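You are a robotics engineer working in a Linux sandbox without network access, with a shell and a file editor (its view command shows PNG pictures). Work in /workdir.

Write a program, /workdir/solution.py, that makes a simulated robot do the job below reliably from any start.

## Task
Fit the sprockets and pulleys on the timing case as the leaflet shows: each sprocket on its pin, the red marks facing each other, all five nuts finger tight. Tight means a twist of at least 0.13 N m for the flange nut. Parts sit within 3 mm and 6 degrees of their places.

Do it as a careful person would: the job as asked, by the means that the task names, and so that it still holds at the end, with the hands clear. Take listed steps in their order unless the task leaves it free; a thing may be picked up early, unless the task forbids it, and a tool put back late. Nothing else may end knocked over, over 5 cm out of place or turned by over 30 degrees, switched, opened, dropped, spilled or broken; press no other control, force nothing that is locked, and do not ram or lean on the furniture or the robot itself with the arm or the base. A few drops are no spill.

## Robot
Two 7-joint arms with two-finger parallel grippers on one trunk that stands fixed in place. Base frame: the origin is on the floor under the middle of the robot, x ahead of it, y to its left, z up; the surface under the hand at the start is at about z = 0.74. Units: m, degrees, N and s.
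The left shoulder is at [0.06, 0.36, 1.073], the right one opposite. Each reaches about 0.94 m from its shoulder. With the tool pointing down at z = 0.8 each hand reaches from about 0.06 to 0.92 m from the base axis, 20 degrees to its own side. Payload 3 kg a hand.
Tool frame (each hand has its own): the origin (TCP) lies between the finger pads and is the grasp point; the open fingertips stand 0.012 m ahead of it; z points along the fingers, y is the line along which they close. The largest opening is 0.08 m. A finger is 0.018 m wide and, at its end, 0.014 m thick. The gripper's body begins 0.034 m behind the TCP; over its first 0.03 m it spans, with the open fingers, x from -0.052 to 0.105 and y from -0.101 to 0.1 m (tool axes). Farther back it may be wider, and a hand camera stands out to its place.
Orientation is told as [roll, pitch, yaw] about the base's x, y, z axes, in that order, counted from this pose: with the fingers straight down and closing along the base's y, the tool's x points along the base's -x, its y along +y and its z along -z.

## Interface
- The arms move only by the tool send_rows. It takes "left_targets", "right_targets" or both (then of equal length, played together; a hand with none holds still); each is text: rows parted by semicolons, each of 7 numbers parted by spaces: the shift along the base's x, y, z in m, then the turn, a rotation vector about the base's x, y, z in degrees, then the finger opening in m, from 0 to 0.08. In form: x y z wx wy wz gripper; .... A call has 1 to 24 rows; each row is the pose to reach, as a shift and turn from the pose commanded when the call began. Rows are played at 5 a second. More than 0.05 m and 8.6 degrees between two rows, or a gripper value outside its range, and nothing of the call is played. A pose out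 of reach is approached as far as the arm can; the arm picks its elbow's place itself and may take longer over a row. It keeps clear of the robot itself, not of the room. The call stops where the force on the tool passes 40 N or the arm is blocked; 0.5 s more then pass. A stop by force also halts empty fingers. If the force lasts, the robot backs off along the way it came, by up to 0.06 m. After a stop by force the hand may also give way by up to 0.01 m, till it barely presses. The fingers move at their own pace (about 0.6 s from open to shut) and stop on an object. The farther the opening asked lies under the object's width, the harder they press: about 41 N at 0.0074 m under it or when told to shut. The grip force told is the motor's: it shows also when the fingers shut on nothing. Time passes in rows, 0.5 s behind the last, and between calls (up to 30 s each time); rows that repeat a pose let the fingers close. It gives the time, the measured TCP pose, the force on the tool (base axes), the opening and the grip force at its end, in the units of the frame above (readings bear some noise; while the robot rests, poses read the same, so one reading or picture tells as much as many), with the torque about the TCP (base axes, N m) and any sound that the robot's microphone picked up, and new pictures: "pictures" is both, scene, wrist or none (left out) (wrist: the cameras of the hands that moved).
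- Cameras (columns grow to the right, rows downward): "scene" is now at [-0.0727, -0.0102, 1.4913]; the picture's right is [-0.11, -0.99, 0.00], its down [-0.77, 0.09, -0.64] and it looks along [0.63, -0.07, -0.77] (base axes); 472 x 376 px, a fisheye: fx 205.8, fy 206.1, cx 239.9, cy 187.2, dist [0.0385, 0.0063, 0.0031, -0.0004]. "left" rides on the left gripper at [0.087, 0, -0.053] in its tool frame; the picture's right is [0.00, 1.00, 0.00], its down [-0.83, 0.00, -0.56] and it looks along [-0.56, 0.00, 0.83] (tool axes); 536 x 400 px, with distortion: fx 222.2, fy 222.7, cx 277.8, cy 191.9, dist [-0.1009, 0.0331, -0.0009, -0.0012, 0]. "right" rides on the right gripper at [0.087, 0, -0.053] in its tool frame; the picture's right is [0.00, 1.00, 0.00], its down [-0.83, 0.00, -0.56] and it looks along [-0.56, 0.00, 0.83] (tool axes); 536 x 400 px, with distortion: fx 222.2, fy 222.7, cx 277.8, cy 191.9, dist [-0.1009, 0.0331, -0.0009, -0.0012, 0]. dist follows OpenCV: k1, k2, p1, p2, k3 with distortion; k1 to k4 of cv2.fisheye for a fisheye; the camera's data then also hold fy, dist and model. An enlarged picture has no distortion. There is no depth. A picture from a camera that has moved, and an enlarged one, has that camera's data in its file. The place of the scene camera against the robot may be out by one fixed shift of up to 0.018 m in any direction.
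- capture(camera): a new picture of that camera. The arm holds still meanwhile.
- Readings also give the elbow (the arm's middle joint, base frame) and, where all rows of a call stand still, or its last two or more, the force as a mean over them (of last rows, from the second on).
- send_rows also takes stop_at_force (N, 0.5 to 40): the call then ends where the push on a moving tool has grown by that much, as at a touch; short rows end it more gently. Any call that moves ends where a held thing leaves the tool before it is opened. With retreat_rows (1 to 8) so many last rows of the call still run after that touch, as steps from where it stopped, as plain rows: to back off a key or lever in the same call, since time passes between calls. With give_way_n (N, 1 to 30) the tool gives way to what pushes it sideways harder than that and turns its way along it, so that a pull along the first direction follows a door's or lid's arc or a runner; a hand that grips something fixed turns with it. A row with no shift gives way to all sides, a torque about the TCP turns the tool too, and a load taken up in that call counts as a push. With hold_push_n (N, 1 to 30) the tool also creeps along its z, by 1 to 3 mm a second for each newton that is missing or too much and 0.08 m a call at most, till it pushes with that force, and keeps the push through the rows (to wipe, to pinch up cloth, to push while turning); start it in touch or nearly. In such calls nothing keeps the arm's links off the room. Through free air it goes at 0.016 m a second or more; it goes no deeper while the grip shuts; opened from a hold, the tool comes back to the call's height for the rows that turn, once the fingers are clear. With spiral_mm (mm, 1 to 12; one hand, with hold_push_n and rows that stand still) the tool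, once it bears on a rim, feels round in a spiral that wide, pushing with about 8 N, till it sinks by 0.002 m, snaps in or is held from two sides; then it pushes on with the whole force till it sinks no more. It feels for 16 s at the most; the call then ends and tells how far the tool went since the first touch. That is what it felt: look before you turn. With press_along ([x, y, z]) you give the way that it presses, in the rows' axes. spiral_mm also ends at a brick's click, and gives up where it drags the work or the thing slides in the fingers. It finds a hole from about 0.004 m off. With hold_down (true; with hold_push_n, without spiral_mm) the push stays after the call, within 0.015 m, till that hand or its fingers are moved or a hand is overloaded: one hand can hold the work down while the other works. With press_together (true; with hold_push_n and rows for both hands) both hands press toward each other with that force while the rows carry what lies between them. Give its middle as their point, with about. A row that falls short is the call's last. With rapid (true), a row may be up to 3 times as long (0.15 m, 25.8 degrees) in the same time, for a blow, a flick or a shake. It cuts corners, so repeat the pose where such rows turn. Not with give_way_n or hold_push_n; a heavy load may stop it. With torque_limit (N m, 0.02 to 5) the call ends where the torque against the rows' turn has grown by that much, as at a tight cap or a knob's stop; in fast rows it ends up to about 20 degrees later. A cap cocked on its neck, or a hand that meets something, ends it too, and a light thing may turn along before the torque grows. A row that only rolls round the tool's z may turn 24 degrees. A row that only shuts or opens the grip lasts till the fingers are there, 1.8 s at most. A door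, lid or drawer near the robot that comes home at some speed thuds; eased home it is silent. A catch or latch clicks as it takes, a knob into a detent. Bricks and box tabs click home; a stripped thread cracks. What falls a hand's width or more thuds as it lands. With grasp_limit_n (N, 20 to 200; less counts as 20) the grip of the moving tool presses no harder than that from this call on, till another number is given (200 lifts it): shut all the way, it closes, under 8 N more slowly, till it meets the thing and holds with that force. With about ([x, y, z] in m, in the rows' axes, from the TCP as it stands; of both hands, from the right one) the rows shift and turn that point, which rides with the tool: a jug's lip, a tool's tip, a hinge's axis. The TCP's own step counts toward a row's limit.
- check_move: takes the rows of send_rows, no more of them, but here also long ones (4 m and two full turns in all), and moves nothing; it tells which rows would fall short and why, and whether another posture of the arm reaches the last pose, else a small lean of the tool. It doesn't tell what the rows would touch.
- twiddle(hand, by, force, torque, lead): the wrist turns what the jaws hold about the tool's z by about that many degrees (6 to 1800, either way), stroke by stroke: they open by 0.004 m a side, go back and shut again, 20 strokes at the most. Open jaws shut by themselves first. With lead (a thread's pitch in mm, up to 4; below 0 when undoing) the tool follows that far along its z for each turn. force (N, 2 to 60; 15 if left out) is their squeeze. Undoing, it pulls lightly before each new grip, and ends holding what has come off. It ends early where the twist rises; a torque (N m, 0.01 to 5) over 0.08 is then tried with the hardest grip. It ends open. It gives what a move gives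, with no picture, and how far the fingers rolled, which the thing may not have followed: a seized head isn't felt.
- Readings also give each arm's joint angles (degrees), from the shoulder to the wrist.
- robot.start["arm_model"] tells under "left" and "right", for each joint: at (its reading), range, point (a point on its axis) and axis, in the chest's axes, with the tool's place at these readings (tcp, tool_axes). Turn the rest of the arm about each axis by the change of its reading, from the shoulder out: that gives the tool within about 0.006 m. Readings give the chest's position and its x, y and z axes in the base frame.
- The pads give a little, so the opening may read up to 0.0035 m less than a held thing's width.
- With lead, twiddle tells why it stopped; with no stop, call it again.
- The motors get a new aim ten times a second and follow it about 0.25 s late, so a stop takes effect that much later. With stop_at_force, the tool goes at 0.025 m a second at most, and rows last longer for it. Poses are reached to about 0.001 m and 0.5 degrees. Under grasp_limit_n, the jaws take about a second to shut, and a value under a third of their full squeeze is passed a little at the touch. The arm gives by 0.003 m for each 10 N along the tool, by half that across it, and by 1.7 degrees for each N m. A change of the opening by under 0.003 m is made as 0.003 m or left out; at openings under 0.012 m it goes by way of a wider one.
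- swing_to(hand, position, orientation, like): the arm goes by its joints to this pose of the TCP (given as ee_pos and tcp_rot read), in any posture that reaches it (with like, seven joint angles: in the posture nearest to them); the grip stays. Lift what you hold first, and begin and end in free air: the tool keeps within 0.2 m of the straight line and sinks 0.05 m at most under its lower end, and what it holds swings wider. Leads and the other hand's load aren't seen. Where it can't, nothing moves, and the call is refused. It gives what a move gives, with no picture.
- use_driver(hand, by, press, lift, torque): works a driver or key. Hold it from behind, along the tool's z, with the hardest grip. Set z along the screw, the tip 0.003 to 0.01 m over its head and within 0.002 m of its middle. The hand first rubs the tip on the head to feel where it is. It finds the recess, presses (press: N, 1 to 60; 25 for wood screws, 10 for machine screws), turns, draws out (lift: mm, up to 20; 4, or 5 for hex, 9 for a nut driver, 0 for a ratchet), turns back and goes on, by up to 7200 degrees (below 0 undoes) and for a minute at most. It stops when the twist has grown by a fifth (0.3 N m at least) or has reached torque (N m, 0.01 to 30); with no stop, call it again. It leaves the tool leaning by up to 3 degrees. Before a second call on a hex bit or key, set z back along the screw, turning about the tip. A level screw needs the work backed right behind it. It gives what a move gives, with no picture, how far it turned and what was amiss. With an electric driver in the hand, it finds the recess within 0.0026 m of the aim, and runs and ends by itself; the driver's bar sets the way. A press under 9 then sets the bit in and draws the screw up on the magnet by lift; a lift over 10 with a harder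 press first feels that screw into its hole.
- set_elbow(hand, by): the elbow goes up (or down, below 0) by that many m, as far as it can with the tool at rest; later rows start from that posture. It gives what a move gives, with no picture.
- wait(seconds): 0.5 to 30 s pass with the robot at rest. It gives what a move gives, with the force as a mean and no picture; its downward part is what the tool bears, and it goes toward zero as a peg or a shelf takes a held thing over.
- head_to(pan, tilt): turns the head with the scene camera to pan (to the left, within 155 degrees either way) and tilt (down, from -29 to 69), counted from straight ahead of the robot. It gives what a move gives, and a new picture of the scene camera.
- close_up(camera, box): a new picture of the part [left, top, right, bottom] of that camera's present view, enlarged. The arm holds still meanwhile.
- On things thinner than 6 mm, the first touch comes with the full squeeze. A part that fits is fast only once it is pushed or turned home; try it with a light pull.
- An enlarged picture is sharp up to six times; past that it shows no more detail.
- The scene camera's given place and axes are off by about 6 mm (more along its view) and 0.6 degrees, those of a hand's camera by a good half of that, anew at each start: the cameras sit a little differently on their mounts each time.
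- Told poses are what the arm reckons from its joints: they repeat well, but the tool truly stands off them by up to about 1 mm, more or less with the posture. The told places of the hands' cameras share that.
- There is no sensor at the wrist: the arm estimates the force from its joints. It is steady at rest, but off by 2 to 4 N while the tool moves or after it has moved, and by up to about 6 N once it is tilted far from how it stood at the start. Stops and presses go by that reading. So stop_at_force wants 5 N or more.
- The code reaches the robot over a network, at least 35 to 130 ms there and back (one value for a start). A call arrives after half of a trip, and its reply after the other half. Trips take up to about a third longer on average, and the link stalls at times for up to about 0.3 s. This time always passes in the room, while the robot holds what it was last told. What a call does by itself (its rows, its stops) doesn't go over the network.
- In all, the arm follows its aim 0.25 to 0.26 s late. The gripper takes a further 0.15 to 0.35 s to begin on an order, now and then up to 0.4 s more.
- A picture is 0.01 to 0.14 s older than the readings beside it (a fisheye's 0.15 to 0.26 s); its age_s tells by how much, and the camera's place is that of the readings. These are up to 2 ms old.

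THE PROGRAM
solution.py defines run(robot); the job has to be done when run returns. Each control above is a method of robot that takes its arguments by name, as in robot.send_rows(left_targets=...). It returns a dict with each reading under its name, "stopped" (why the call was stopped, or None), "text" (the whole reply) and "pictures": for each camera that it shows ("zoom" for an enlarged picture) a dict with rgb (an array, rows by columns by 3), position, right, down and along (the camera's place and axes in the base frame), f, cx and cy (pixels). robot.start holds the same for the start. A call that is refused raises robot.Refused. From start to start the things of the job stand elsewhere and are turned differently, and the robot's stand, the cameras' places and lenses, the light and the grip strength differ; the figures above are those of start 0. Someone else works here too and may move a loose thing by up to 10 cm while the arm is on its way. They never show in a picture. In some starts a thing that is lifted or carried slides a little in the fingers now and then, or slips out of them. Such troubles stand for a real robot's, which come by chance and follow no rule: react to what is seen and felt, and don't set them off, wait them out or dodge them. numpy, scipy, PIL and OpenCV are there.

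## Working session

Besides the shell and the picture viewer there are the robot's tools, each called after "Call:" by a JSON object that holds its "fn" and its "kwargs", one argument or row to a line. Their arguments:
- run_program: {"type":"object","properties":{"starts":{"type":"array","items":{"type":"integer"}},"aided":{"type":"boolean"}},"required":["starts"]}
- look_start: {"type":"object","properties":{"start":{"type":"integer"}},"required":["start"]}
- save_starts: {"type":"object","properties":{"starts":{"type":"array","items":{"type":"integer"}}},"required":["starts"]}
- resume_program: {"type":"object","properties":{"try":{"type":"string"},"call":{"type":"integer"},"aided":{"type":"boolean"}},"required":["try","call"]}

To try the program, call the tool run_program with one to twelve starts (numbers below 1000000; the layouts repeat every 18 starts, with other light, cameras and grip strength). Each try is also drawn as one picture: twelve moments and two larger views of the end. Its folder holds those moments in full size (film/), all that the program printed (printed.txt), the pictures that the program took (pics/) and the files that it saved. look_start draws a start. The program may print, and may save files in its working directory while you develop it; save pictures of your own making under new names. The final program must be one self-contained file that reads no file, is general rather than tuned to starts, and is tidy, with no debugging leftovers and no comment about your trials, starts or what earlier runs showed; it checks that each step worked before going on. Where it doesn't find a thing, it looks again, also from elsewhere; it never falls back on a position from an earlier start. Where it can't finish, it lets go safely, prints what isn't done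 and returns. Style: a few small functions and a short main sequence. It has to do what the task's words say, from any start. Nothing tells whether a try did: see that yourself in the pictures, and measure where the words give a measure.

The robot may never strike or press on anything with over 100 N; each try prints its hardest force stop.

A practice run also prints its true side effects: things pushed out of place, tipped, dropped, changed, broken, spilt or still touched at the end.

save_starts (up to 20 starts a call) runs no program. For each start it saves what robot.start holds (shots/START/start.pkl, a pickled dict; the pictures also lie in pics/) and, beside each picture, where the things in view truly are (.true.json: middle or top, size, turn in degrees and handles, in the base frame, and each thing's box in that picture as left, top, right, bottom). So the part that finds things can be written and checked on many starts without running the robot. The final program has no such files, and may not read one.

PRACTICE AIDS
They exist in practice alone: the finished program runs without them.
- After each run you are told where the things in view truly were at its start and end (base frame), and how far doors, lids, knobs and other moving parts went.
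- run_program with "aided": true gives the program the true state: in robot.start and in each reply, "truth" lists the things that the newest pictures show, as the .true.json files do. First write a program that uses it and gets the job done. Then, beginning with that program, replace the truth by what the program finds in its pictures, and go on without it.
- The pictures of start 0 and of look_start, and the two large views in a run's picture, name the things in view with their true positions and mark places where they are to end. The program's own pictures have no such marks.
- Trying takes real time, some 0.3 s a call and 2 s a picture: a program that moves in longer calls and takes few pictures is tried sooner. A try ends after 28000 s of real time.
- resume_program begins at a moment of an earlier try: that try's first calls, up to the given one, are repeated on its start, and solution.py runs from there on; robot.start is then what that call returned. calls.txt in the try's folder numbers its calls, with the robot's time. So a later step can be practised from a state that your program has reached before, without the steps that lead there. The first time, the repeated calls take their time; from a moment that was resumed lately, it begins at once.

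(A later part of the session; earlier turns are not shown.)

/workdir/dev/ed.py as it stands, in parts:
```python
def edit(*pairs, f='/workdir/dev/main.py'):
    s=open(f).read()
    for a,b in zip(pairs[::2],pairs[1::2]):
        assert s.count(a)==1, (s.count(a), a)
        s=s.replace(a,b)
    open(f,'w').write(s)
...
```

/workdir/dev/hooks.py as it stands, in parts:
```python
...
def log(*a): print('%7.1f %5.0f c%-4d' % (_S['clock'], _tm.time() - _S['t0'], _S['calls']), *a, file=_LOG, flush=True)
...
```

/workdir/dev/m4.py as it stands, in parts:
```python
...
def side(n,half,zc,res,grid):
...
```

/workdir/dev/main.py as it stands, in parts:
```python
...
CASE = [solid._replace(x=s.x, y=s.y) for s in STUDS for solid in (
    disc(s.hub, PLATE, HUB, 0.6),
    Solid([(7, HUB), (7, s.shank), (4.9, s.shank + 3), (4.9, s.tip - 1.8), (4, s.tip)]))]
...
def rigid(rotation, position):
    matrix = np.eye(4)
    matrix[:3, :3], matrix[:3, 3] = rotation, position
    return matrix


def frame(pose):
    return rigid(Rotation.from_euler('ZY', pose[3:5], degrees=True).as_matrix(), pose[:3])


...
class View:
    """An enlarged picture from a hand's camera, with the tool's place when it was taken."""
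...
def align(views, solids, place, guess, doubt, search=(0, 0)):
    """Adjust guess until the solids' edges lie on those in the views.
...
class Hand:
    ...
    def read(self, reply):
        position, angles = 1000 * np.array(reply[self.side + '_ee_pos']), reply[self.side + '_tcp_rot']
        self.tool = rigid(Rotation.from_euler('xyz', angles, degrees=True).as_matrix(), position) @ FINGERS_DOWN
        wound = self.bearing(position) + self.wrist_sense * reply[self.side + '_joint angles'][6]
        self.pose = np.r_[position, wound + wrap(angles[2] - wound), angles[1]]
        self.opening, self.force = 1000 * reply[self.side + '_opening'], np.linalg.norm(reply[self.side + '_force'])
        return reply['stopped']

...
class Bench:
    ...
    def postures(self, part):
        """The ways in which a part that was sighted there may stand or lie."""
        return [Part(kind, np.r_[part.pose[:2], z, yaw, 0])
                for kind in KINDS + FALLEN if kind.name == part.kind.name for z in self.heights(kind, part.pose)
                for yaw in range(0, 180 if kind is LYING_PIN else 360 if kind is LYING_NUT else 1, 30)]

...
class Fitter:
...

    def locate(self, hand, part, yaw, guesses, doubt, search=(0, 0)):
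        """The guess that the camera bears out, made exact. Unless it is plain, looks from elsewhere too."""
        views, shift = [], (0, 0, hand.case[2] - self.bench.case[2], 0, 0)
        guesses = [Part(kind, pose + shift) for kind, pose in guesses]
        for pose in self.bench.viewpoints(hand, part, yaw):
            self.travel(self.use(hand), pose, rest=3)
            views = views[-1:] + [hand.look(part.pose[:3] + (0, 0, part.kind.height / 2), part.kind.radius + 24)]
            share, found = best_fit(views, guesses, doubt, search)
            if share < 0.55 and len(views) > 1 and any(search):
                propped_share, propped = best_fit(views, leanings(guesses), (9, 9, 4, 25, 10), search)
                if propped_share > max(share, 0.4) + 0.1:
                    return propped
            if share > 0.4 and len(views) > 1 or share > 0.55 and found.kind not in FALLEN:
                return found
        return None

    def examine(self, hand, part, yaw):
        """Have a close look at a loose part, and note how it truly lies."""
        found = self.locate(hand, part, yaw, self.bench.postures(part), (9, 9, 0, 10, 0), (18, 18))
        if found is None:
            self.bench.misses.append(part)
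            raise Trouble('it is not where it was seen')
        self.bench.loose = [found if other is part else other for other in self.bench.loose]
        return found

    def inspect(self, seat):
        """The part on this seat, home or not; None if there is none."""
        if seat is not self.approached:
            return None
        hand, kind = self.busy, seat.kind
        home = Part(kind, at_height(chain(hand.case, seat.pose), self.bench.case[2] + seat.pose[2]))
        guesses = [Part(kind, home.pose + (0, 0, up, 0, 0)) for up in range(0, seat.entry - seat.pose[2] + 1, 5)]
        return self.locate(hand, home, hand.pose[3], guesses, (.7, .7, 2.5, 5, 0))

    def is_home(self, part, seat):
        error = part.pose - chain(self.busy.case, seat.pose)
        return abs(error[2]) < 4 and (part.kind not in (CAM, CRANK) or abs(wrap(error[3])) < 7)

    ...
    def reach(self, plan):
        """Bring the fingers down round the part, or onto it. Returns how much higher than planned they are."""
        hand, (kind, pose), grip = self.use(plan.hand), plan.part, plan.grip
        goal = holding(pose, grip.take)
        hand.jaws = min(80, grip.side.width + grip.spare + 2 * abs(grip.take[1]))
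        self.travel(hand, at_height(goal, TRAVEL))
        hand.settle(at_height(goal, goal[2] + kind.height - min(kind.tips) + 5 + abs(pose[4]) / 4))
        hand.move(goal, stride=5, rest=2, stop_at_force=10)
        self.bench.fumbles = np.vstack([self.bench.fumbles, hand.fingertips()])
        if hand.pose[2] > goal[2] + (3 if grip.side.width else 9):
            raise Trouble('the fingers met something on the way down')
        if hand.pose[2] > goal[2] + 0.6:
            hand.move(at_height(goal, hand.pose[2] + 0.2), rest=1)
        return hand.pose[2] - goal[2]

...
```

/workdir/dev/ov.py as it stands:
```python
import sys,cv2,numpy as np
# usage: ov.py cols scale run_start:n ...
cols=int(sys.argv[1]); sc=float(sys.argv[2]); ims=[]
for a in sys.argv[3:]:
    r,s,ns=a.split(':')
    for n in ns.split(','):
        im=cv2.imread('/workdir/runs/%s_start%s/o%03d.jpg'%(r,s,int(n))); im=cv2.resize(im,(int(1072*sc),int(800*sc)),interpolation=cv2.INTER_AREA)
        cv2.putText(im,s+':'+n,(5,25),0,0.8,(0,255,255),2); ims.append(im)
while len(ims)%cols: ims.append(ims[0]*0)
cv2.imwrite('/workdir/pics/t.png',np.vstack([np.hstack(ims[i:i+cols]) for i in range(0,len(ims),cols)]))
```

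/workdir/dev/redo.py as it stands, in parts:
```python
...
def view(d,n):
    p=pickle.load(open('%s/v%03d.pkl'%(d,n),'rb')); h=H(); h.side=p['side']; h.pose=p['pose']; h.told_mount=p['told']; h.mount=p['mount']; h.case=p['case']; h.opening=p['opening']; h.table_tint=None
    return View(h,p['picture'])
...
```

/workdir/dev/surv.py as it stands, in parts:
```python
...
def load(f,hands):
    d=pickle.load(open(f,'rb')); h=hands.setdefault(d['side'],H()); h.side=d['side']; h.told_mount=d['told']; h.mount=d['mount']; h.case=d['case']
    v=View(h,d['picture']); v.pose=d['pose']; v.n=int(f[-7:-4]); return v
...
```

```bash
cd /workdir/dev; sed -n 251,300p ../runs/028_start24/log.txt | cut -c1-200; python3 ov.py 3 0.6 028:24:47,48,49 026:23:49,50,52
```

```text
  424.4   542 c202    seen v047 cam s 0 [601.71  62.48 769.25  10.79   0.  ] d [-0.46  0.   -4.2 ] share 0.81 {'0@765': 0.79, '0@770': 0.81, '0@775': 0.38, '0@780': 0.25, '0@785': 0.27, '0@790': 0.19,
  424.4   542 c202  LOCATE True
  424.4   542 c202  IS_HOME False [-0.46  0.    0.8  10.72  0.  ]
  427.5   544 c203       send l 1 [602.3  62.4 864.6] [0.0, 0.0, -19.2] F [0.6, -1.1, -1.3] T 0.22 g52.7   
  429.1   546 c204       send l 5 [602.   62.2 816.1] [0.0, 0.0, -19.2] F [0.5, -0.7, 0.3] T 0.1 g52.7   
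  430.8   547 c205       send l 6 [601.8  62.  797. ] [0.0, 0.0, -19.2] F [1.8, -1.0, 0.4] T 0.22 g52.7 {'stop_at_force': 10}  
  432.7   549 c206       send l 2 [602.1  62.8 796.9] [-0.1, 0.0, -19.1] F [1.5, 1.8, -0.2] T -0.01 g45.5   
  432.7   549 c206        truth cam sprocket [603.  62. 783.] 1.0 tilt 0
  434.2   551 c207       send l 4 [601.9  63.  864.9] [0.0, 0.1, -19.1] F [0.8, -1.3, -4.3] T -0.1 g45.5   
  434.2   551 c207        truth cam sprocket [603.  63. 851.] 1.0 tilt 0
  435.6   552 c208       send l 4 [602.1  62.7 865. ] [-0.1, 0.1, -29.9] F [0.7, -0.3, -3.2] T 0.04 g45.5   
  435.6   552 c208        truth cam sprocket [603.  62. 851.] -10.0 tilt 0
  435.6   553 c209    align v048 in_hand 5 [ -0.07   0.27  28.07 -29.71   0.03] d [-0.07  0.27  0.31  0.29  0.03] share 0.74
  435.6   553 c209    align v048 in_hand 5 [ -1.75  -0.03  31.28 -30.05  -0.34] d [-1.75 -0.03 -0.47 -0.05 -0.34] share 0.34
  435.6   554 c209    align v048 in_hand 5 [ -0.45   0.04  35.65 -29.92   0.08] d [-0.45  0.04 -0.11  0.08  0.08] share 0.19
  437.4   555 c210       send l 4 [602.2  62.6 845.6] [-0.1, 0.1, -29.9] F [0.7, -1.0, -2.0] T 0.21 g45.5   
  437.4   555 c210        truth cam sprocket [603.  62. 832.] -10.0 tilt 0
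  440.1   558 c211       send l 12 [602.7  63.3 808.5] [-0.1, 0.1, -29.9] F [0.7, -0.9, -1.6] T 0.15 g45.5 {'stop_at_force': 14} STOP stopped in row 11 (left hand): touch 
  440.1   558 c211        truth cam sprocket [603.  63. 795.] -10.0 tilt 0
  440.1   558 c211        truth drive pin [619.  63. 768.] -84.0 tilt 3
  446.2   568 c212       send l 2 [601.7  63.4 797.3] [1.1, -0.2, -26.7] F [2.3, -1.1, -1.9] T 0.22 g45.5 {'hold_push_n': 8, 'spiral_mm': 3} STOP stopped in row 2 (left hand): it sank and bears again,
  446.2   568 c212        truth cam sprocket [603.  63. 783.] -7.0 tilt 1
  446.2   568 c212        truth drive pin [619.  62. 768.] -83.0 tilt 5
  447.2   569 c213       send l 2 [602.1  63.9 797.3] [0.2, -0.1, -29.1] F [-0.3, -0.5, 5.0] T 0.54 g45.5 {'stop_at_force': 14}  
  447.2   569 c213        truth drive pin [619.  62. 768.] -84.0 tilt 7
  448.1   570 c214       send l 2 [602.1  63.9 797.3] [0.1, -0.1, -29.0] F [1.6, -2.0, -1.0] T 0.55 g45.5   
  448.1   570 c214        truth drive pin [619.  62. 768.] -83.0 tilt 8
  449.5   572 c215       send l 2 [602.3  64.2 797.5] [-0.3, -0.1, -29.4] F [1.8, -0.8, 1.0] T 0.23 g52.7   
  449.5   572 c215        truth drive pin [619.  63. 768.] -82.0 tilt 1
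  450.9   573 c216       send l 4 [602.3  64.1 865.1] [-0.3, -0.2, -29.4] F [0.5, -2.7, -0.8] T 0.04 g52.7   
  450.9   573 c216  ATTEMPT cam sprocket->near cam
  452.3   574 c217       send l 4 [602.1  62.2 864.9] [-0.2, -0.1, -29.4] F [0.3, -3.1, -0.5] T -0.07 g52.7   
  452.3   577 c218    seen v049 cam s 0 [602.45  62.7  767.79  -1.51   0.  ] d [ 0.28  0.22 -0.66] share 0.84 {'0@765': 0.84, '0@770': 0.35, '0@775': 0.34, '0@780': 0.25, '0@785': 0.21, '0@790': 0.19,
  452.3   577 c218  LOCATE True
  452.3   577 c218  IS_HOME True [ 0.28  0.22 -0.66 -1.58  0.  ]
  456.8   580 c219       send l 10 [683.9 329.5 864.7] [-0.2, -0.1, -60.2] F [-0.1, -1.1, 0.0] T 0.1 g52.7   
  456.8   581 c220    seen v050 sproc 0 [683.75 328.94 754.45   0.01   0.  ] d [ 0.6  -0.56  0.  ] share 0.89 {'0@750': 0.89, '0@740': 0.41}
  456.8   581 c220  LOCATE True
  456.8   581 c220  CHOOSE sprocket washer->far cam lie 0 [683.75 328.94 754.45   0.01   0.  ] left (36, 9) take [  0.   0.  11. -60.   0.] put [ 0. 16.  0.] goal [716.42  63.14 798.03  29.98   0.  ] 
  458.4   582 c221       send l 1 [683.8 329.4 864.7] [-0.2, -0.1, -60.2] F [-0.2, -1.1, 0.0] T 0.1 g44.6   
  460.2   583 c222       send l 6 [684.2 329.1 776.6] [-0.2, -0.1, -60.2] F [0.7, -0.9, 1.8] T 0.14 g44.6   
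  461.8   584 c223       send l 5 [684.1 328.9 765.2] [-0.2, -0.1, -60.2] F [1.2, -1.1, 1.5] T 0.2 g44.6 {'stop_at_force': 10}  
  463.7   586 c224       send l 2 [684.1 328.9 765.1] [-0.2, -0.1, -60.2] F [1.3, -1.1, 1.5] T 0.19 g34.7   
  463.7   586 c224        truth sprocket washer [684. 329. 757.] -92.0 tilt 0
  465.3   588 c225       send l 5 [683.8 329.4 865. ] [-0.3, -0.1, -60.2] F [-0.7, -1.5, -0.4] T 0.03 g34.7   
  465.3   588 c225        truth sprocket washer [684. 329. 857.] -92.0 tilt 0
  467.6   591 c226       send l 9 [716.2  62.2 864.7] [-0.1, -0.2, -30.5] F [0.7, -0.8, -0.4] T 0.23 g34.7   
  467.6   591 c226        truth sprocket washer [716.  62. 856.] -62.0 tilt 0
  467.6   592 c227    align v051 in_hand 2 [  0.64   0.3   10.55 -60.    -0.02] d [ 0.64  0.3  -0.21  0.   -0.02] share 0.76
  467.6   592 c227    align v051 in_hand 2 [ -2.97   0.01  13.52 -60.     1.71] d [-2.97  0.01 -1.23  0.    1.71] share 0.52
```

View /workdir/pics/t.png

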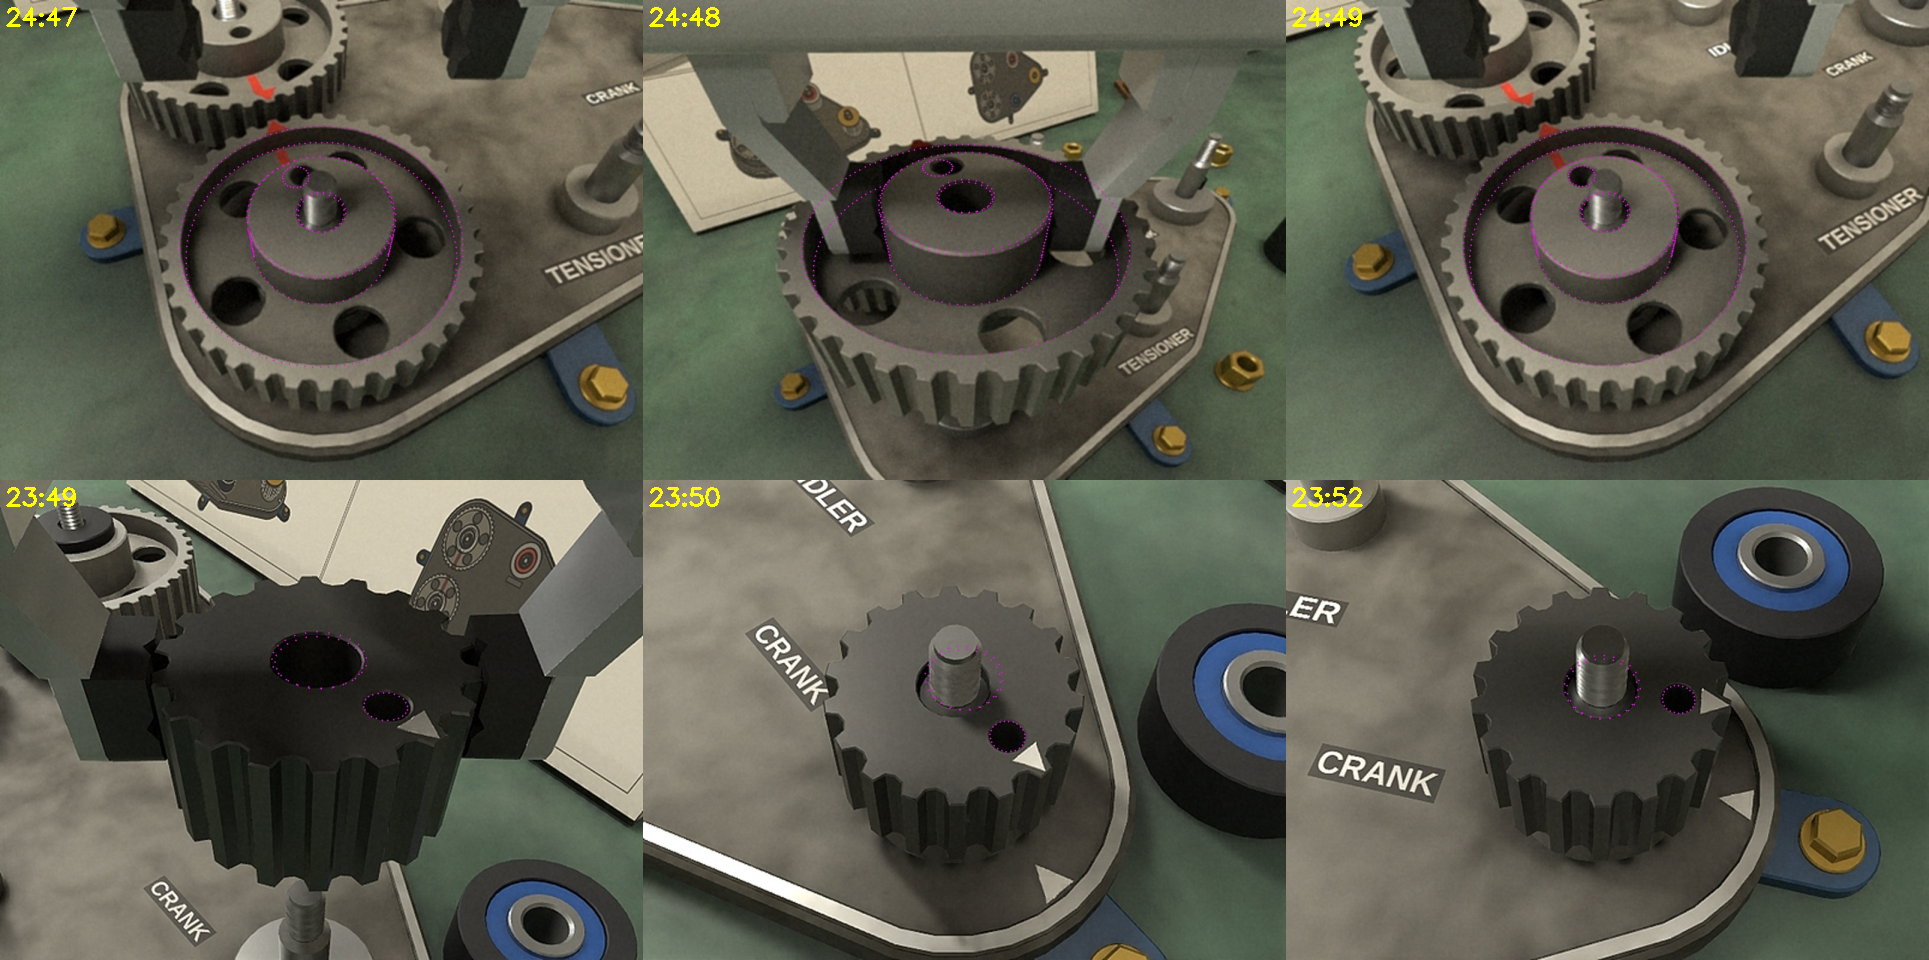

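```bash
cd /workdir/dev; cat > err.py <<'E'
import glob,re,sys,pickle,numpy as np
# errors of the close looks against the truth, along and across the camera's view
np.set_printoptions(precision=1,suppress=True,linewidth=200)
for f in sorted(sum((glob.glob('/workdir/runs/%s_start*/log.txt'%r) for r in sys.argv[1:]),[])):
    lines=open(f).read().split('\n'); d=f[:-7]; out={'left':[],'right':[]}; cal=[]
    for i,l in enumerate(lines):
        if ' place 12 ' in l: cal.append(np.array(re.findall(r'\[([^\]]*)\]',l)[0].split(),float))
        m=re.search(r' seen (v\d+) (.{5}) 0 \[([^\]]*)\]',l)
        if m and 'CHOOSE' in lines[i+2]:
            p=np.array(m[3].split(),float); v=pickle.load(open(d+m[1]+'.pkl','rb'))
            t=None
            for q in lines[:i+1][::-1]+lines[i+1:i+9]:
                n=re.search(r'truth (.{5}).*\[([^\]]*)\]',q)
                if n and n[1]==m[2]:
                    c=np.array(n[2].split(),float)
                    if np.hypot(*(c-p[:3])[:2])<8 and c[2]<775: t=c;break
            if t is None: continue
            u=p[:2]-1000*np.array(v['picture']['position'][:2]); u/=np.linalg.norm(u); e=(p[:3]-t)[:2]
            out[v['side']].append((e@u,u[0]*e[1]-u[1]*e[0]))
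    print(f.split('/')[3],*['%s z%.1f %s n%d mean %s max %.1f |'%(s[0],c[2]-740,c[5:8],len(o),np.mean(o,0),np.hypot(*np.transpose(o)).max()) for (s,o),c in zip(out.items(),cal[::-1]) if o])
E
python3 err.py 026 028
```

```text
026_start13 l z0.5 [2.8 2.6 2.6] n3 mean [ 1.6 -0.3] max 2.3 | r z-1.1 [-1.   2.2 -0.4] n4 mean [-0.1  0.1] max 0.6 |
026_start14 l z0.8 [ 0.3 -2.5  1.1] n5 mean [ 0.1 -0.7] max 1.7 | r z-0.3 [-2.7 -1.6 -7.3] n3 mean [-0.8  0.1] max 1.2 |
026_start15 l z1.0 [ 3.1  0.2 -5.2] n4 mean [0.2 1.1] max 1.9 | r z-0.3 [ 0.5 -3.3 -1.7] n9 mean [-0.3  0.5] max 3.6 |
026_start16 l z0.7 [ 0.8 -0.9  5.4] n6 mean [-0.6  0.5] max 1.2 | r z0.4 [1.8 2.1 8.9] n2 mean [ 1.3 -0.7] max 1.9 |
026_start17 l z0.9 [ 1.3 -0.5 -1.4] n4 mean [0.2 0.7] max 1.2 | r z-1.2 [ 0.1  2.  -1.6] n12 mean [0.3 1.4] max 3.2 |
026_start21 l z1.3 [ 3.4 -1.6 -1.4] n6 mean [ 0.  -0.1] max 1.0 | r z-0.6 [-1.5 -0.1 -3.4] n3 mean [-0.1  1.4] max 2.0 |
026_start23 l z1.1 [-1.6  1.4 -2.1] n4 mean [-0.5  0.7] max 1.3 | r z-1.6 [ 3.1  0.4 -4.4] n9 mean [ 2.4 -0.2] max 4.3 |
026_start8 l z0.5 [3.  2.8 2.5] n7 mean [-0.4  1. ] max 1.9 | r z-0.7 [-1.  -0.4  7.9] n6 mean [ 0.3 -0.1] max 1.3 |
026_start9 l z0.9 [2.3 0.4 1.1] n5 mean [ 0.5 -0.1] max 1.4 | r z-0.3 [0.1 1.1 0.9] n3 mean [-0.2  0.6] max 1.6 |
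028_start14 l z0.8 [ 0.4 -2.5  1.1] n3 mean [ 0.2 -0.9] max 1.8 | r z-0.3 [-2.7 -1.6 -7.4] n4 mean [-0.6 -0.1] max 1.2 |
028_start20 l z1.4 [0.2 1.8 1. ] n3 mean [1.3 0.5] max 2.1 | r z-0.6 [ 1.3  0.8 -7.2] n5 mean [-0.2 -0.1] max 1.1 |
028_start23 l z1.1 [-1.5  1.4 -1.9] n3 mean [-0.8  0.3] max 1.3 | r z-1.3 [ 3.5  0.7 -4.6] n6 mean [2.6 0.2] max 3.9 |
028_start24 l z0.5 [ 0.8 -0.3 -0.5] n5 mean [ 0.  -0.4] max 0.8 | r z-0.4 [-0.2 -2.3  7.2] n6 mean [1.1 0.4] max 2.1 |
028_start29 l z0.6 [2.8 2.9 2.9] n4 mean [-0.2 -0.4] max 0.9 | r z-1.7 [ 1.6  2.1 -3.9] n5 mean [-0.2  0.1] max 1.7 |
028_start30 l z1.9 [ 2.6 -0.3 -2.1] n3 mean [-0.2  0.2] max 0.6 | r z-0.4 [ 3.2 -0.3  0.2] n8 mean [1.4 0.2] max 2.5 |
028_start33 l z0.4 [-1.1 -0.2 -2.3] n5 mean [-1.5 -0. ] max 1.9 | r z-0.6 [0.1 0.6 1.9] n6 mean [ 1.  -0.2] max 1.8 |
028_start34 l z0.7 [ 0.7 -3.1  5.5] n1 mean [-1.  -1.7] max 2.0 | r z-0.2 [1.3 2.9 1. ] n4 mean [-0. -0.] max 0.6 |
028_start8 l z0.8 [3.1 2.5 2.3] n5 mean [-0.   0.9] max 1.8 | r z-0.7 [-1.  -0.5  7.9] n4 mean [ 0.4 -0.5] max 1.1 |
```

```bash
cd /workdir/dev; cat redo.py | head -40; cat > cal.py <<'E'
import sys,re,pickle,numpy as np,types
from main import *
np.set_printoptions(precision=2,suppress=True,linewidth=200)
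def load(d,n):
    v=pickle.load(open(f'/workdir/runs/{d}/v{n:03d}.pkl','rb'))
    h=types.SimpleNamespace(told_mount=v['told'],mount=v['mount'],case=v['case'],side=v['side'])
    w=View(h,v['picture']); w.pose=v['pose']; return w
def cal(d,first,prior=(5,5,2,1,0,3,3,3,.4,.4,.4),quiet=False):
    views=[load(d,n) for n in range(first,first+6)]; hand=views[0].hand
    l=[x for x in open(f'/workdir/runs/{d}/log.txt') if 'align v%03d place'%first in x][0]
    v0=np.array(re.findall(r'\[([^\]]*)\]',l)[0].split(),float)
    def mount(values): return hand.told_mount @ rigid(Rotation.from_rotvec(values[8:], degrees=True).as_matrix(), values[5:8])
    def place(values, view): return np.linalg.inv(view.tool @ mount(values)) @ frame(values[:5])
    v,share=align(views,CASE,place,np.r_[v0[:5],np.zeros(6)],prior,search=(12,12))
    if not quiet:
        print(d,hand.side,v0,'\n   ',v,share)
        for w in views:
            u,s=align([w],CASE,place,v,(5,5,5,2,0,0,0,0,0,0,0)); print('      ',w.pose,(u-v)[:4],round(s,2))
    return v,mount(v)
if __name__=='__main__':
    for d in sys.argv[1:]: cal(d,8); cal(d,14)
E
python3 cal.py 028_start23 028_start30
```

```text
# helpers to re-run alignments offline
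import sys,pickle; from main import *
np.set_printoptions(precision=2,suppress=True,linewidth=220)
class H: pass
def view(d,n):
    p=pickle.load(open('%s/v%03d.pkl'%(d,n),'rb')); h=H(); h.side=p['side']; h.pose=p['pose']; h.told_mount=p['told']; h.mount=p['mount']; h.case=p['case']; h.opening=p['opening']; h.table_tint=None
    return View(h,p['picture'])
def overlay(w,solids,model,f=2):
    im=cv2.resize(w.image.astype('u1'),None,fx=f,fy=f,interpolation=cv2.INTER_CUBIC)
    for u in w.trace(solids,model)[1]: cv2.circle(im,(int(u[0]*f+f/2),int(u[1]*f+f/2)),1,(255,0,255),-1)
    return im[::-1,::-1].copy()
028_start23 right [610.16  64.69 738.66   0.52   0.     3.49   0.67  -4.59   0.18   0.01   0.01] 
    [610.19  64.67 738.53   0.49   0.     3.52   0.61  -4.51   0.18   0.     0.03] 0.8360498561840843
       [561.6   1.8 939.7  35.8  20. ] [-0.05  0.03 -0.5  -0.06] 0.87
       [561.7   2.4 874.6 -49.4  -0.1] [-0.11 -0.09  0.27  0.03] 0.82
       [541.4   1.9 939.7  -3.2 -19.8] [-0.02  0.11 -0.02  0.05] 0.81
       [542.1   1.9 875.1  36.7 -20. ] [-0.12  0.02 -0.14 -0.  ] 0.81
       [561.7   1.7 939.8  80.7   0. ] [ 0.19  0.1   0.14 -0.05] 0.87
       [561.6   1.8 875.3 130.9  -0.1] [ 0.06 -0.08  0.26 -0.01] 0.87
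028_start23 left [609.36  63.55 741.06   0.24   0.    -1.48   1.36  -1.94   0.06   0.08   0.02] 
    [609.39  63.52 741.15   0.21   0.    -1.44   1.42  -2.01   0.06   0.06   0.05] 0.8352219704039462
       [561.6   2.2 939.9 -35.6  20. ] [-0.06  0.13 -0.13  0.02] 0.85
       [562.    1.9 875.5  49.4   0.1] [ 0.01 -0.02 -0.1   0.01] 0.86
       [541.2   1.5 940.5   3.4 -19.8] [-0.06 -0.05  0.03  0.02] 0.83
       [541.5   2.  875.4 -36.6 -20.1] [ 0.14  0.05 -0.03 -0.01] 0.82
       [561.4   2.2 940.1 -80.6  -0.1] [ 0.02 -0.17 -0.22  0.01] 0.85
       [ 561.7    1.6  875.  -130.3    0.1] [ 0.02  0.    0.02 -0.02] 0.82
028_start30 right [660.91 -36.8  739.61   0.16   0.     3.24  -0.26   0.16   0.08   0.17   0.  ] 
    [660.89 -36.79 739.58   0.17   0.     3.21  -0.29   0.18   0.08   0.18  -0.01] 0.7746182938786945
       [ 611.5 -101.1  940.2   24.9   19.9] [ 0.17 -0.02 -0.26 -0.01] 0.82
       [ 611.5 -100.8  874.8  -59.9    0. ] [-0.16 -0.01  0.35  0.  ] 0.72
       [ 591.6 -101.   940.   -14.1  -20. ] [-0.13 -0.01 -0.09  0.04] 0.75
       [ 592.  -100.9  875.4   25.9  -20. ] [-0.22  0.18  0.18  0.04] 0.73
       [ 611.3 -101.3  940.    70.     0.1] [ 0.05 -0.08 -0.11 -0.01] 0.83
       [ 611.4 -100.7  874.9  120.2    0.1] [ 0.1  -0.02 -0.02 -0.05] 0.82
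028_start30 left [660.09 -36.27 741.86  -0.13   0.     2.57  -0.28  -2.08  -0.11   0.29  -0.02] 
    [660.08 -36.26 742.03  -0.12   0.     2.54  -0.15  -2.18  -0.11   0.3   -0.03] 0.7974683544303798
       [ 612.  -101.   940.4  -40.1   20. ] [-0.03 -0.02 -0.13  0.01] 0.84
       [ 611.8 -101.2  875.3   45.2    0.1] [-0.02  0.08 -0.15 -0.01] 0.83
       [ 591.  -101.3  939.8   -0.8  -20.1] [-0.02 -0.09  0.02 -0.  ] 0.76
       [ 591.6 -101.5  874.9  -41.   -20.2] [ 0.02  0.    0.15 -0.  ] 0.8
       [ 611.2 -100.7  940.   -84.7   -0.1] [-0.07 -0.11 -0.15  0.05] 0.79
       [ 611.3 -101.1  875.8 -135.    -0.2] [ 0.02  0.08 -0.05  0.02] 0.8
```

```bash
cd /workdir/dev; sed -n '256,266p;280,290p;309,322p' ../runs/028_start23/log.txt | cut -c1-230; grep -n -B7 "fingers met" ../runs/028_start29/log.txt | cut -c1-230 | head -12;  grep -n -B7 "fingers met" ../runs/028_start8/log.txt | cut -c1-230 | head -9
```

```text
  312.9   428 c179    seen v041 belt  0 [ 710.44 -420.75  752.66    0.47    0.  ] d [ 0.3  -0.25  0.  ] share 0.69 {'0@750': 0.69, '0@735': 0.31}
  312.9   428 c179  LOCATE True
  312.9   428 c179  CHOOSE belt guide->crank lie 0 [ 710.44 -420.75  752.66    0.47    0.  ] right (56, 9) take [ 0.  0. 11.  0.  0.] put [ 0. 16.  0.] goal [ 611.25 -160.88  793.86   20.38    0.  ] direct True
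  314.6   430 c180       send r 1 [ 710.7 -421.1  864.7] [0.1, 0.0, 0.3] F [0.2, -0.1, -1.4] T -0.01 g64.7   
  316.4   432 c181       send r 6 [ 710.4 -420.9  774. ] [0.1, -0.1, 0.3] F [1.0, -0.2, 0.7] T 0.04 g64.7   
  317.9   433 c182       send r 5 [ 710.3 -420.8  767.9] [0.1, 0.0, 0.3] F [-0.2, 0.0, 2.8] T 0.13 g64.7 {'stop_at_force': 10} STOP stopped in row 4 (right hand): touch 
  317.9   433 c182        truth belt guide [ 707. -422.  756.] -118.0 tilt 0
  317.9   433 c182        truth guide rest [ 707. -422.  747.] -118.0 tilt 0
  317.9   433 c182  TROUBLE in attempt the fingers met something on the way down
  318.9   434 c183       send r 2 [ 710.3 -420.8  767.9] [0.1, 0.0, 0.3] F [-0.5, 0.1, 2.7] T 0.11 g64.7   
  320.0   435 c184       send r 2 [ 710.3 -420.8  767.9] [0.1, 0.0, 0.3] F [-0.3, 0.3, 2.1] T 0.12 g71.8   
  357.5   475 c205    seen v050 belt  0 [ 709.92 -421.43  752.66    0.      0.  ] d [0.7  0.88 0.  ] share 0.70 {'0@750': 0.7, '0@735': 0.28}
  357.5   475 c205  LOCATE True
  357.5   476 c205  CHOOSE belt guide->crank lie 0 [ 709.92 -421.43  752.66    0.      0.  ] right (56, 9) take [  0.   0.  11. -50.   0.] put [ 0. 16.  0.] goal [ 611.25 -160.88  793.86   70.38    0.  ] direct True
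  360.0   477 c206       send r 1 [ 710.3 -421.6  864.7] [0.0, -0.1, -49.8] F [1.3, 0.4, 1.1] T 0.27 g64.7   
  361.8   478 c207       send r 6 [ 710.4 -421.9  773.7] [0.0, -0.1, -49.8] F [1.3, 1.2, 1.1] T 0.2 g64.7   
  363.2   479 c208       send r 4 [ 710.4 -421.9  773.8] [0.0, -0.1, -49.8] F [1.4, 1.1, 1.1] T 0.2 g64.7   
  364.6   480 c209       send r 4 [ 710.1 -420.7  773.7] [0.0, -0.1, -49.8] F [1.1, 0.8, 1.0] T 0.19 g64.7   
  366.1   482 c210       send r 5 [ 710.6 -421.5  767. ] [-0.3, -0.2, -49.8] F [2.0, 1.9, 8.2] T 0.13 g64.7 {'stop_at_force': 10}  
  366.1   482 c210        truth belt guide [ 707. -423.  756.] -118.0 tilt 0
  366.1   482 c210        truth guide rest [ 707. -423.  747.] -118.0 tilt 0
  366.1   482 c210  TROUBLE in attempt the fingers met something on the way down
  406.5   528 c234    seen v059 belt  0 [ 707.7  -421.2   752.66    0.      0.  ] d [1.52 1.89 0.  ] share 0.67 {'0@750': 0.67, '0@735': 0.25}
  406.5   528 c234  LOCATE True
  406.5   528 c234  CHOOSE belt guide->crank lie 0 [ 707.7  -421.2   752.66    0.      0.  ] right (56, 9) take [ 0.  0. 11. 50.  0.] put [ 0. 16.  0.] goal [ 611.25 -160.88  793.86  -29.62    0.  ] direct True
  407.9   529 c235       send r 2 [ 708.  -421.2  865.5] [0.3, -0.3, 49.7] F [1.6, -0.9, 0.8] T 0.18 g64.7   
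  409.7   531 c236       send r 6 [ 708.2 -420.8  773.9] [0.3, -0.3, 49.9] F [1.2, 1.9, 0.9] T 0.16 g64.7   
  411.1   532 c237       send r 4 [ 708.2 -420.8  773.9] [0.3, -0.3, 49.9] F [1.1, 1.9, 0.9] T 0.15 g64.7   
  412.5   533 c238       send r 4 [ 707.3 -422.1  773.9] [0.3, -0.3, 49.9] F [1.0, 1.6, 0.4] T 0.16 g64.7   
  414.1   534 c239       send r 5 [ 708.2 -420.9  764.1] [0.3, -0.3, 49.9] F [0.9, 0.7, -0.4] T 0.07 g64.7 {'stop_at_force': 10}  
  416.0   536 c240       send r 2 [ 708.2 -420.9  764.1] [0.2, -0.3, 49.9] F [0.9, 0.8, -0.4] T 0.08 g53.8   
  417.8   539 c241       send r 6 [ 707.9 -420.8  865.5] [0.2, -0.5, 49.8] F [1.3, 0.9, -0.8] T 0.08 g53.8   
  417.8   539 c241        truth belt guide [ 705. -424.  857.] -118.0 tilt 0
  420.2   542 c242       send r 9 [ 612.5 -159.7  865.5] [0.1, -0.1, 20.1] F [0.9, 0.5, -0.3] T 0.12 g53.8   
  420.2   542 c242        truth belt guide [ 609. -162.  858.] -147.0 tilt 0
  420.2   543 c243        truth belt guide [ 609. -162.  857.] -147.0 tilt 0
294-  401.4   524 c215  LOCATE True
295-  401.4   525 c215  CHOOSE belt guide->crank lie 0 [ 715.85 -249.37  750.58   42.25    1.3 ] right (56, 9) take [  0.   0.  11. -30.   0.] put [ 0. 16.  0.] goal [450.   300.   739.46 100.     0.  ] direct False
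296-  416.3   534 c216       send r 9 [ 715.7 -249.5  865.7] [0.2, 1.0, 12.7] F [0.2, -0.6, 0.0] T 0.04 g65.0   
297-  418.1   536 c217       send r 6 [ 715.8 -249.   772.3] [0.3, 0.9, 12.4] F [0.8, -2.1, 0.0] T 0.0 g65.0   
298-  419.8   537 c218       send r 5 [ 716.8 -248.9  765.5] [-0.1, 0.9, 12.4] F [-1.0, -0.2, 5.3] T 0.11 g65.0 {'stop_at_force': 10}  
299-  419.8   537 c218        truth belt guide [ 716. -251.  756.] -102.0 tilt 0
300-  419.8   537 c218        truth guide rest [ 716. -251.  747.] -102.0 tilt 0
301:  419.8   537 c218  TROUBLE in attempt the fingers met something on the way down
102-  158.2   207 c89   LOCATE True
103-  158.2   208 c89   CHOOSE cam sprocket->far cam lie 0 [601.47 215.36 740.8  276.27   0.  ] left (46, 6) take [   0.     0.    27.5 -210.     0. ] put [ 0.  27.5  0. ] goal [667.26  63.14 768.05 179.99   0.  ] direct True
104-  161.0   210 c90        send l 9 [601.5 215.  864.2] [0.1, 0.2, 66.5] F [0.3, 0.8, -0.9] T 0.15 g52.0   
105-  162.6   212 c91        send l 5 [602.  215.3 787.5] [0.2, 0.2, 66.3] F [0.9, 1.2, 0.0] T 0.19 g52.0   
106-  162.6   212 c91         truth cam sprocket [544. 231. 755.] -87.0 tilt 0
107-  164.0   213 c92        send l 4 [601.1 215.3 787.5] [0.1, 0.2, 66.3] F [1.4, 1.4, -0.2] T 0.2 g52.0   
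108-  165.2   214 c93        send l 6 [601.3 215.1 781.8] [0.2, 0.2, 66.3] F [-0.3, 1.1, 0.2] T 0.13 g52.0 {'stop_at_force': 10} STOP stopped in row 3 (left hand): touch 
109:  165.2   214 c93   TROUBLE in attempt the fingers met something on the way down
```

```bash
cd /workdir/dev; grep -n "seen.*belt" ../runs/028_start29/log.txt | cut -c1-250; python3 ov.py 3 0.6 028:23:41,50,59 028:29:49,50,51; python3 - <<'E'
import json,glob
t=json.load(open(glob.glob('/workdir/shots/23/pics/*right.true.json')[0]))
for q in (t['things'] if isinstance(t,dict) else t):
    if 'rest' in q['name'] or 'guide' in q['name']: print(q)
for f in glob.glob('/workdir/shots/*/pics/*.true.json'):
    t=json.load(open(f))
    r=[q for q in (t['things'] if isinstance(t,dict) else t) if 'rest' in q['name']]
    if len(r)>1: print(r); break
E
```

```text
292:  401.4   509 c215    seen v054 belt  0 [ 713.85 -249.6   752.33    1.69    0.  ] d [1.83 0.12 0.  ] share 0.54 {'0@750': 0.54, '0@735': 0.29}
293:  401.4   524 c215    seen v054,v055 belt  0 [ 715.85 -249.37  750.58   42.25    1.3 ] d [0.54 3.14 7.38] share 0.64 {'0@750': 0.53, '0@735': 0.24, 'lean0': 0.64}
318:  462.4   588 c242    seen v064 belt  0 [ 715.67 -250.3   752.33    1.31    0.  ] d [1.27 0.45 0.  ] share 0.59 {'0@750': 0.59, '0@735': 0.35}
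350:  496.0   636 c261    seen v066 belt  0 [611.31 -60.87 789.29   2.9    0.  ] d [-0.78  1.22 -3.04] share 0.68 {'0@790': 0.68, '0@795': 0.17, '0@800': 0.07}
{'name': 'belt guide', 'centre': [0.706, -0.422, 0.756], 'size': [0.056, 0.056, 0.004], 'yaw': -118.0, 'tilt': 0, 'foot_top_z': [0.754, 0.758], 'box': [233, 198, 257, 218]}
```

View /workdir/pics/t.png

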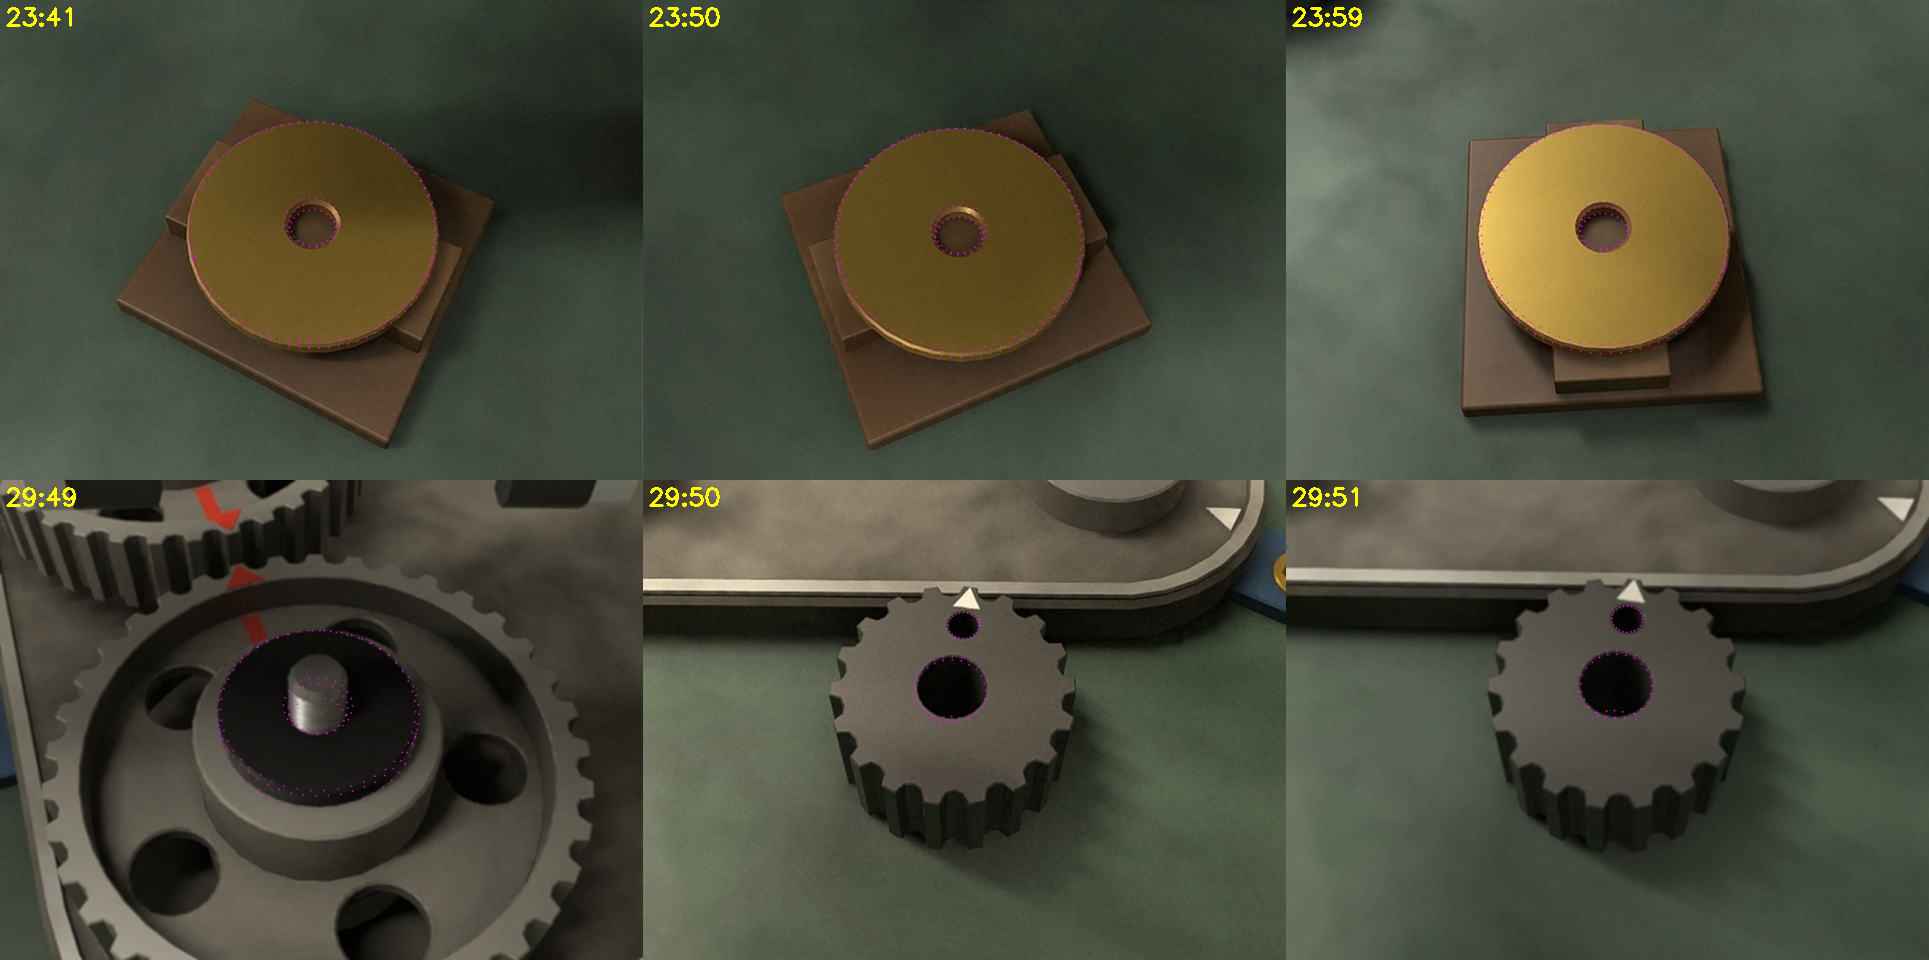

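```bash
cd /workdir/dev; python3 - <<'E'
import glob,re,numpy as np
out={'l':[],'r':[]}
for f in sorted(glob.glob('/workdir/runs/02[0-8]_start*/log.txt')):
    L=open(f).read().split('\n'); cal={}
    for i,l in enumerate(L):
        if ' place 12 ' in l: cal['l' if cal else 'r']=float(re.findall(r'\[([^\]]*)\]',l)[0].split()[2])
        m=re.search(r'CHOOSE (belt|sprocket wa).*lie 0 \[([^\]]*)\] (\w)',l)
        if m:
            p=np.array(m[2].split(),float)
            if not 749<p[2]<758 or p[4]: continue
            for q in L[i+1:i+16]:
                if "'stop_at_force': 10" in q:
                    a=re.findall(r'\[([^\]]*)\]',q); z=float(a[0].split()[2]); F=float(a[2].split(',')[2])
                    if z>p[2]+11.7 or F>3.5: out[m[3]].append((f.split('/')[3][:3]+':'+f.split('start')[1].split('/')[0],m[1][:4],round(cal[m[3]]-740,1),round(z-766,1),F,'T' if 'touch' in q else ''))
                    break
for k,v in out.items():
    print(k)
    for a in v: print('  ',*a)
E
```

```text
l
   020:1 spro 0.9 0.6 4.4 T
   025:31 spro 0.7 0.4 2.9 
   025:32 spro 0.8 0.6 1.4 
   026:13 spro 0.5 1.3 3.7 
   026:17 spro 0.9 0.7 -0.6 
   026:8 spro 0.5 0.4 0.8 
   026:8 spro 0.5 0.3 1.9 
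r
   020:1 belt -1.0 -0.8 4.2 
   020:10 belt 0.2 -0.7 4.2 
   020:11 belt -0.4 0.0 4.3 
   020:12 belt -0.8 0.3 3.0 
   020:2 belt 0.0 0.3 4.0 
   023:12 belt -0.8 -0.4 3.4 
   023:18 belt -0.7 1.6 0.6 
   023:22 belt -0.4 0.0 3.3 
   023:25 belt -0.7 0.3 3.7 
   025:26 belt -0.7 0.0 4.4 
   025:26 belt -0.7 -0.1 2.7 
   025:32 belt -0.1 0.4 2.1 
   026:13 belt -1.1 -0.3 3.7 
   026:14 belt -0.3 0.4 3.4 
   026:15 belt -0.3 1.1 1.1 
   026:16 belt 0.4 0.7 4.2 
   026:17 belt -1.2 -0.2 4.1 
   026:21 belt -0.6 0.3 3.8 
   026:23 belt -1.6 1.7 8.5 
   026:23 belt -1.6 5.4 0.1 T
   026:8 belt -0.7 0.4 1.6 T
   026:9 belt -0.3 0.6 1.7 
   027:19 belt -0.5 0.3 5.3 
   027:20 belt -0.9 0.3 6.5 
   028:14 belt -0.3 0.2 3.2 
   028:20 belt -0.6 0.4 4.0 T
   028:23 belt -1.3 1.9 2.8 T
   028:23 belt -1.3 1.0 8.2 
   028:29 belt -1.7 -0.4 3.0 
   028:30 belt -0.4 0.2 4.2 
   028:33 belt -0.6 1.7 0.6 
   028:33 belt -0.6 0.8 0.0 
   028:34 belt -0.2 0.1 2.6 
   028:8 belt -0.7 0.1 1.2 T
```

```bash
cd /workdir/dev; cp main.py main_v5.py; cat ed.py; python3 - <<'E'
from ed import *
edit('''    def locate(self, hand, part, yaw, guesses, doubt, search=(0, 0)):
        """The guess that the camera bears out, made exact. Unless it is plain, looks from elsewhere too."""''',
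'''    def locate(self, hand, part, yaw, guesses, expected, doubt, search=(0, 0)):
        """The guess that the camera bears out, made exact. Unless it is clear and expected, looks from elsewhere too."""''',
'''                if propped_share > max(share, 0.4) + 0.1:
''','''                if propped_share > max(share, 0.4) + 0.1 and (share < 0.4 or abs(propped.pose[4]) > 4):
''',
'''share > 0.55 and found.kind not in FALLEN:''','''share > 0.55 and expected(found):''',
'''        found = self.locate(hand, part, yaw, self.bench.postures(part), (9, 9, 0, 10, 0), (18, 18))
''','''        found = self.locate(hand, part, yaw, self.bench.postures(part), lambda p: p.kind not in FALLEN,
                            (9, 9, 0, 10, 0), (18, 18))
''',
'''hand.pose[3], guesses, (.7, .7, 2.5, 5, 0))''','''hand.pose[3], guesses, lambda p: self.is_home(p, seat), (.7, .7, 2.5, 5, 0))''',
'''return abs(error[2]) < 4 and''','''return abs(error[2]) < 5 and''',
'''goal[2] + (3 if grip.side.width else 9)''','''goal[2] + (5 if grip.side.width else 9)''')
E
awk 'length>120{print FILENAME":"FNR": "length}' main.py
```

```text
def edit(*pairs, f='/workdir/dev/main.py'):
    s=open(f).read()
    for a,b in zip(pairs[::2],pairs[1::2]):
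        assert s.count(a)==1, (s.count(a), a)
        s=s.replace(a,b)
    open(f,'w').write(s)
def between(a,b,new,f='/workdir/dev/main.py'):
    s=open(f).read(); assert s.count(a)==1,(s.count(a),a); i=s.index(a); j=s.index(b,i) if b else len(s); open(f,'w').write(s[:i]+new+s[j:])
main.py:736: 121
main.py:1025: 121
```

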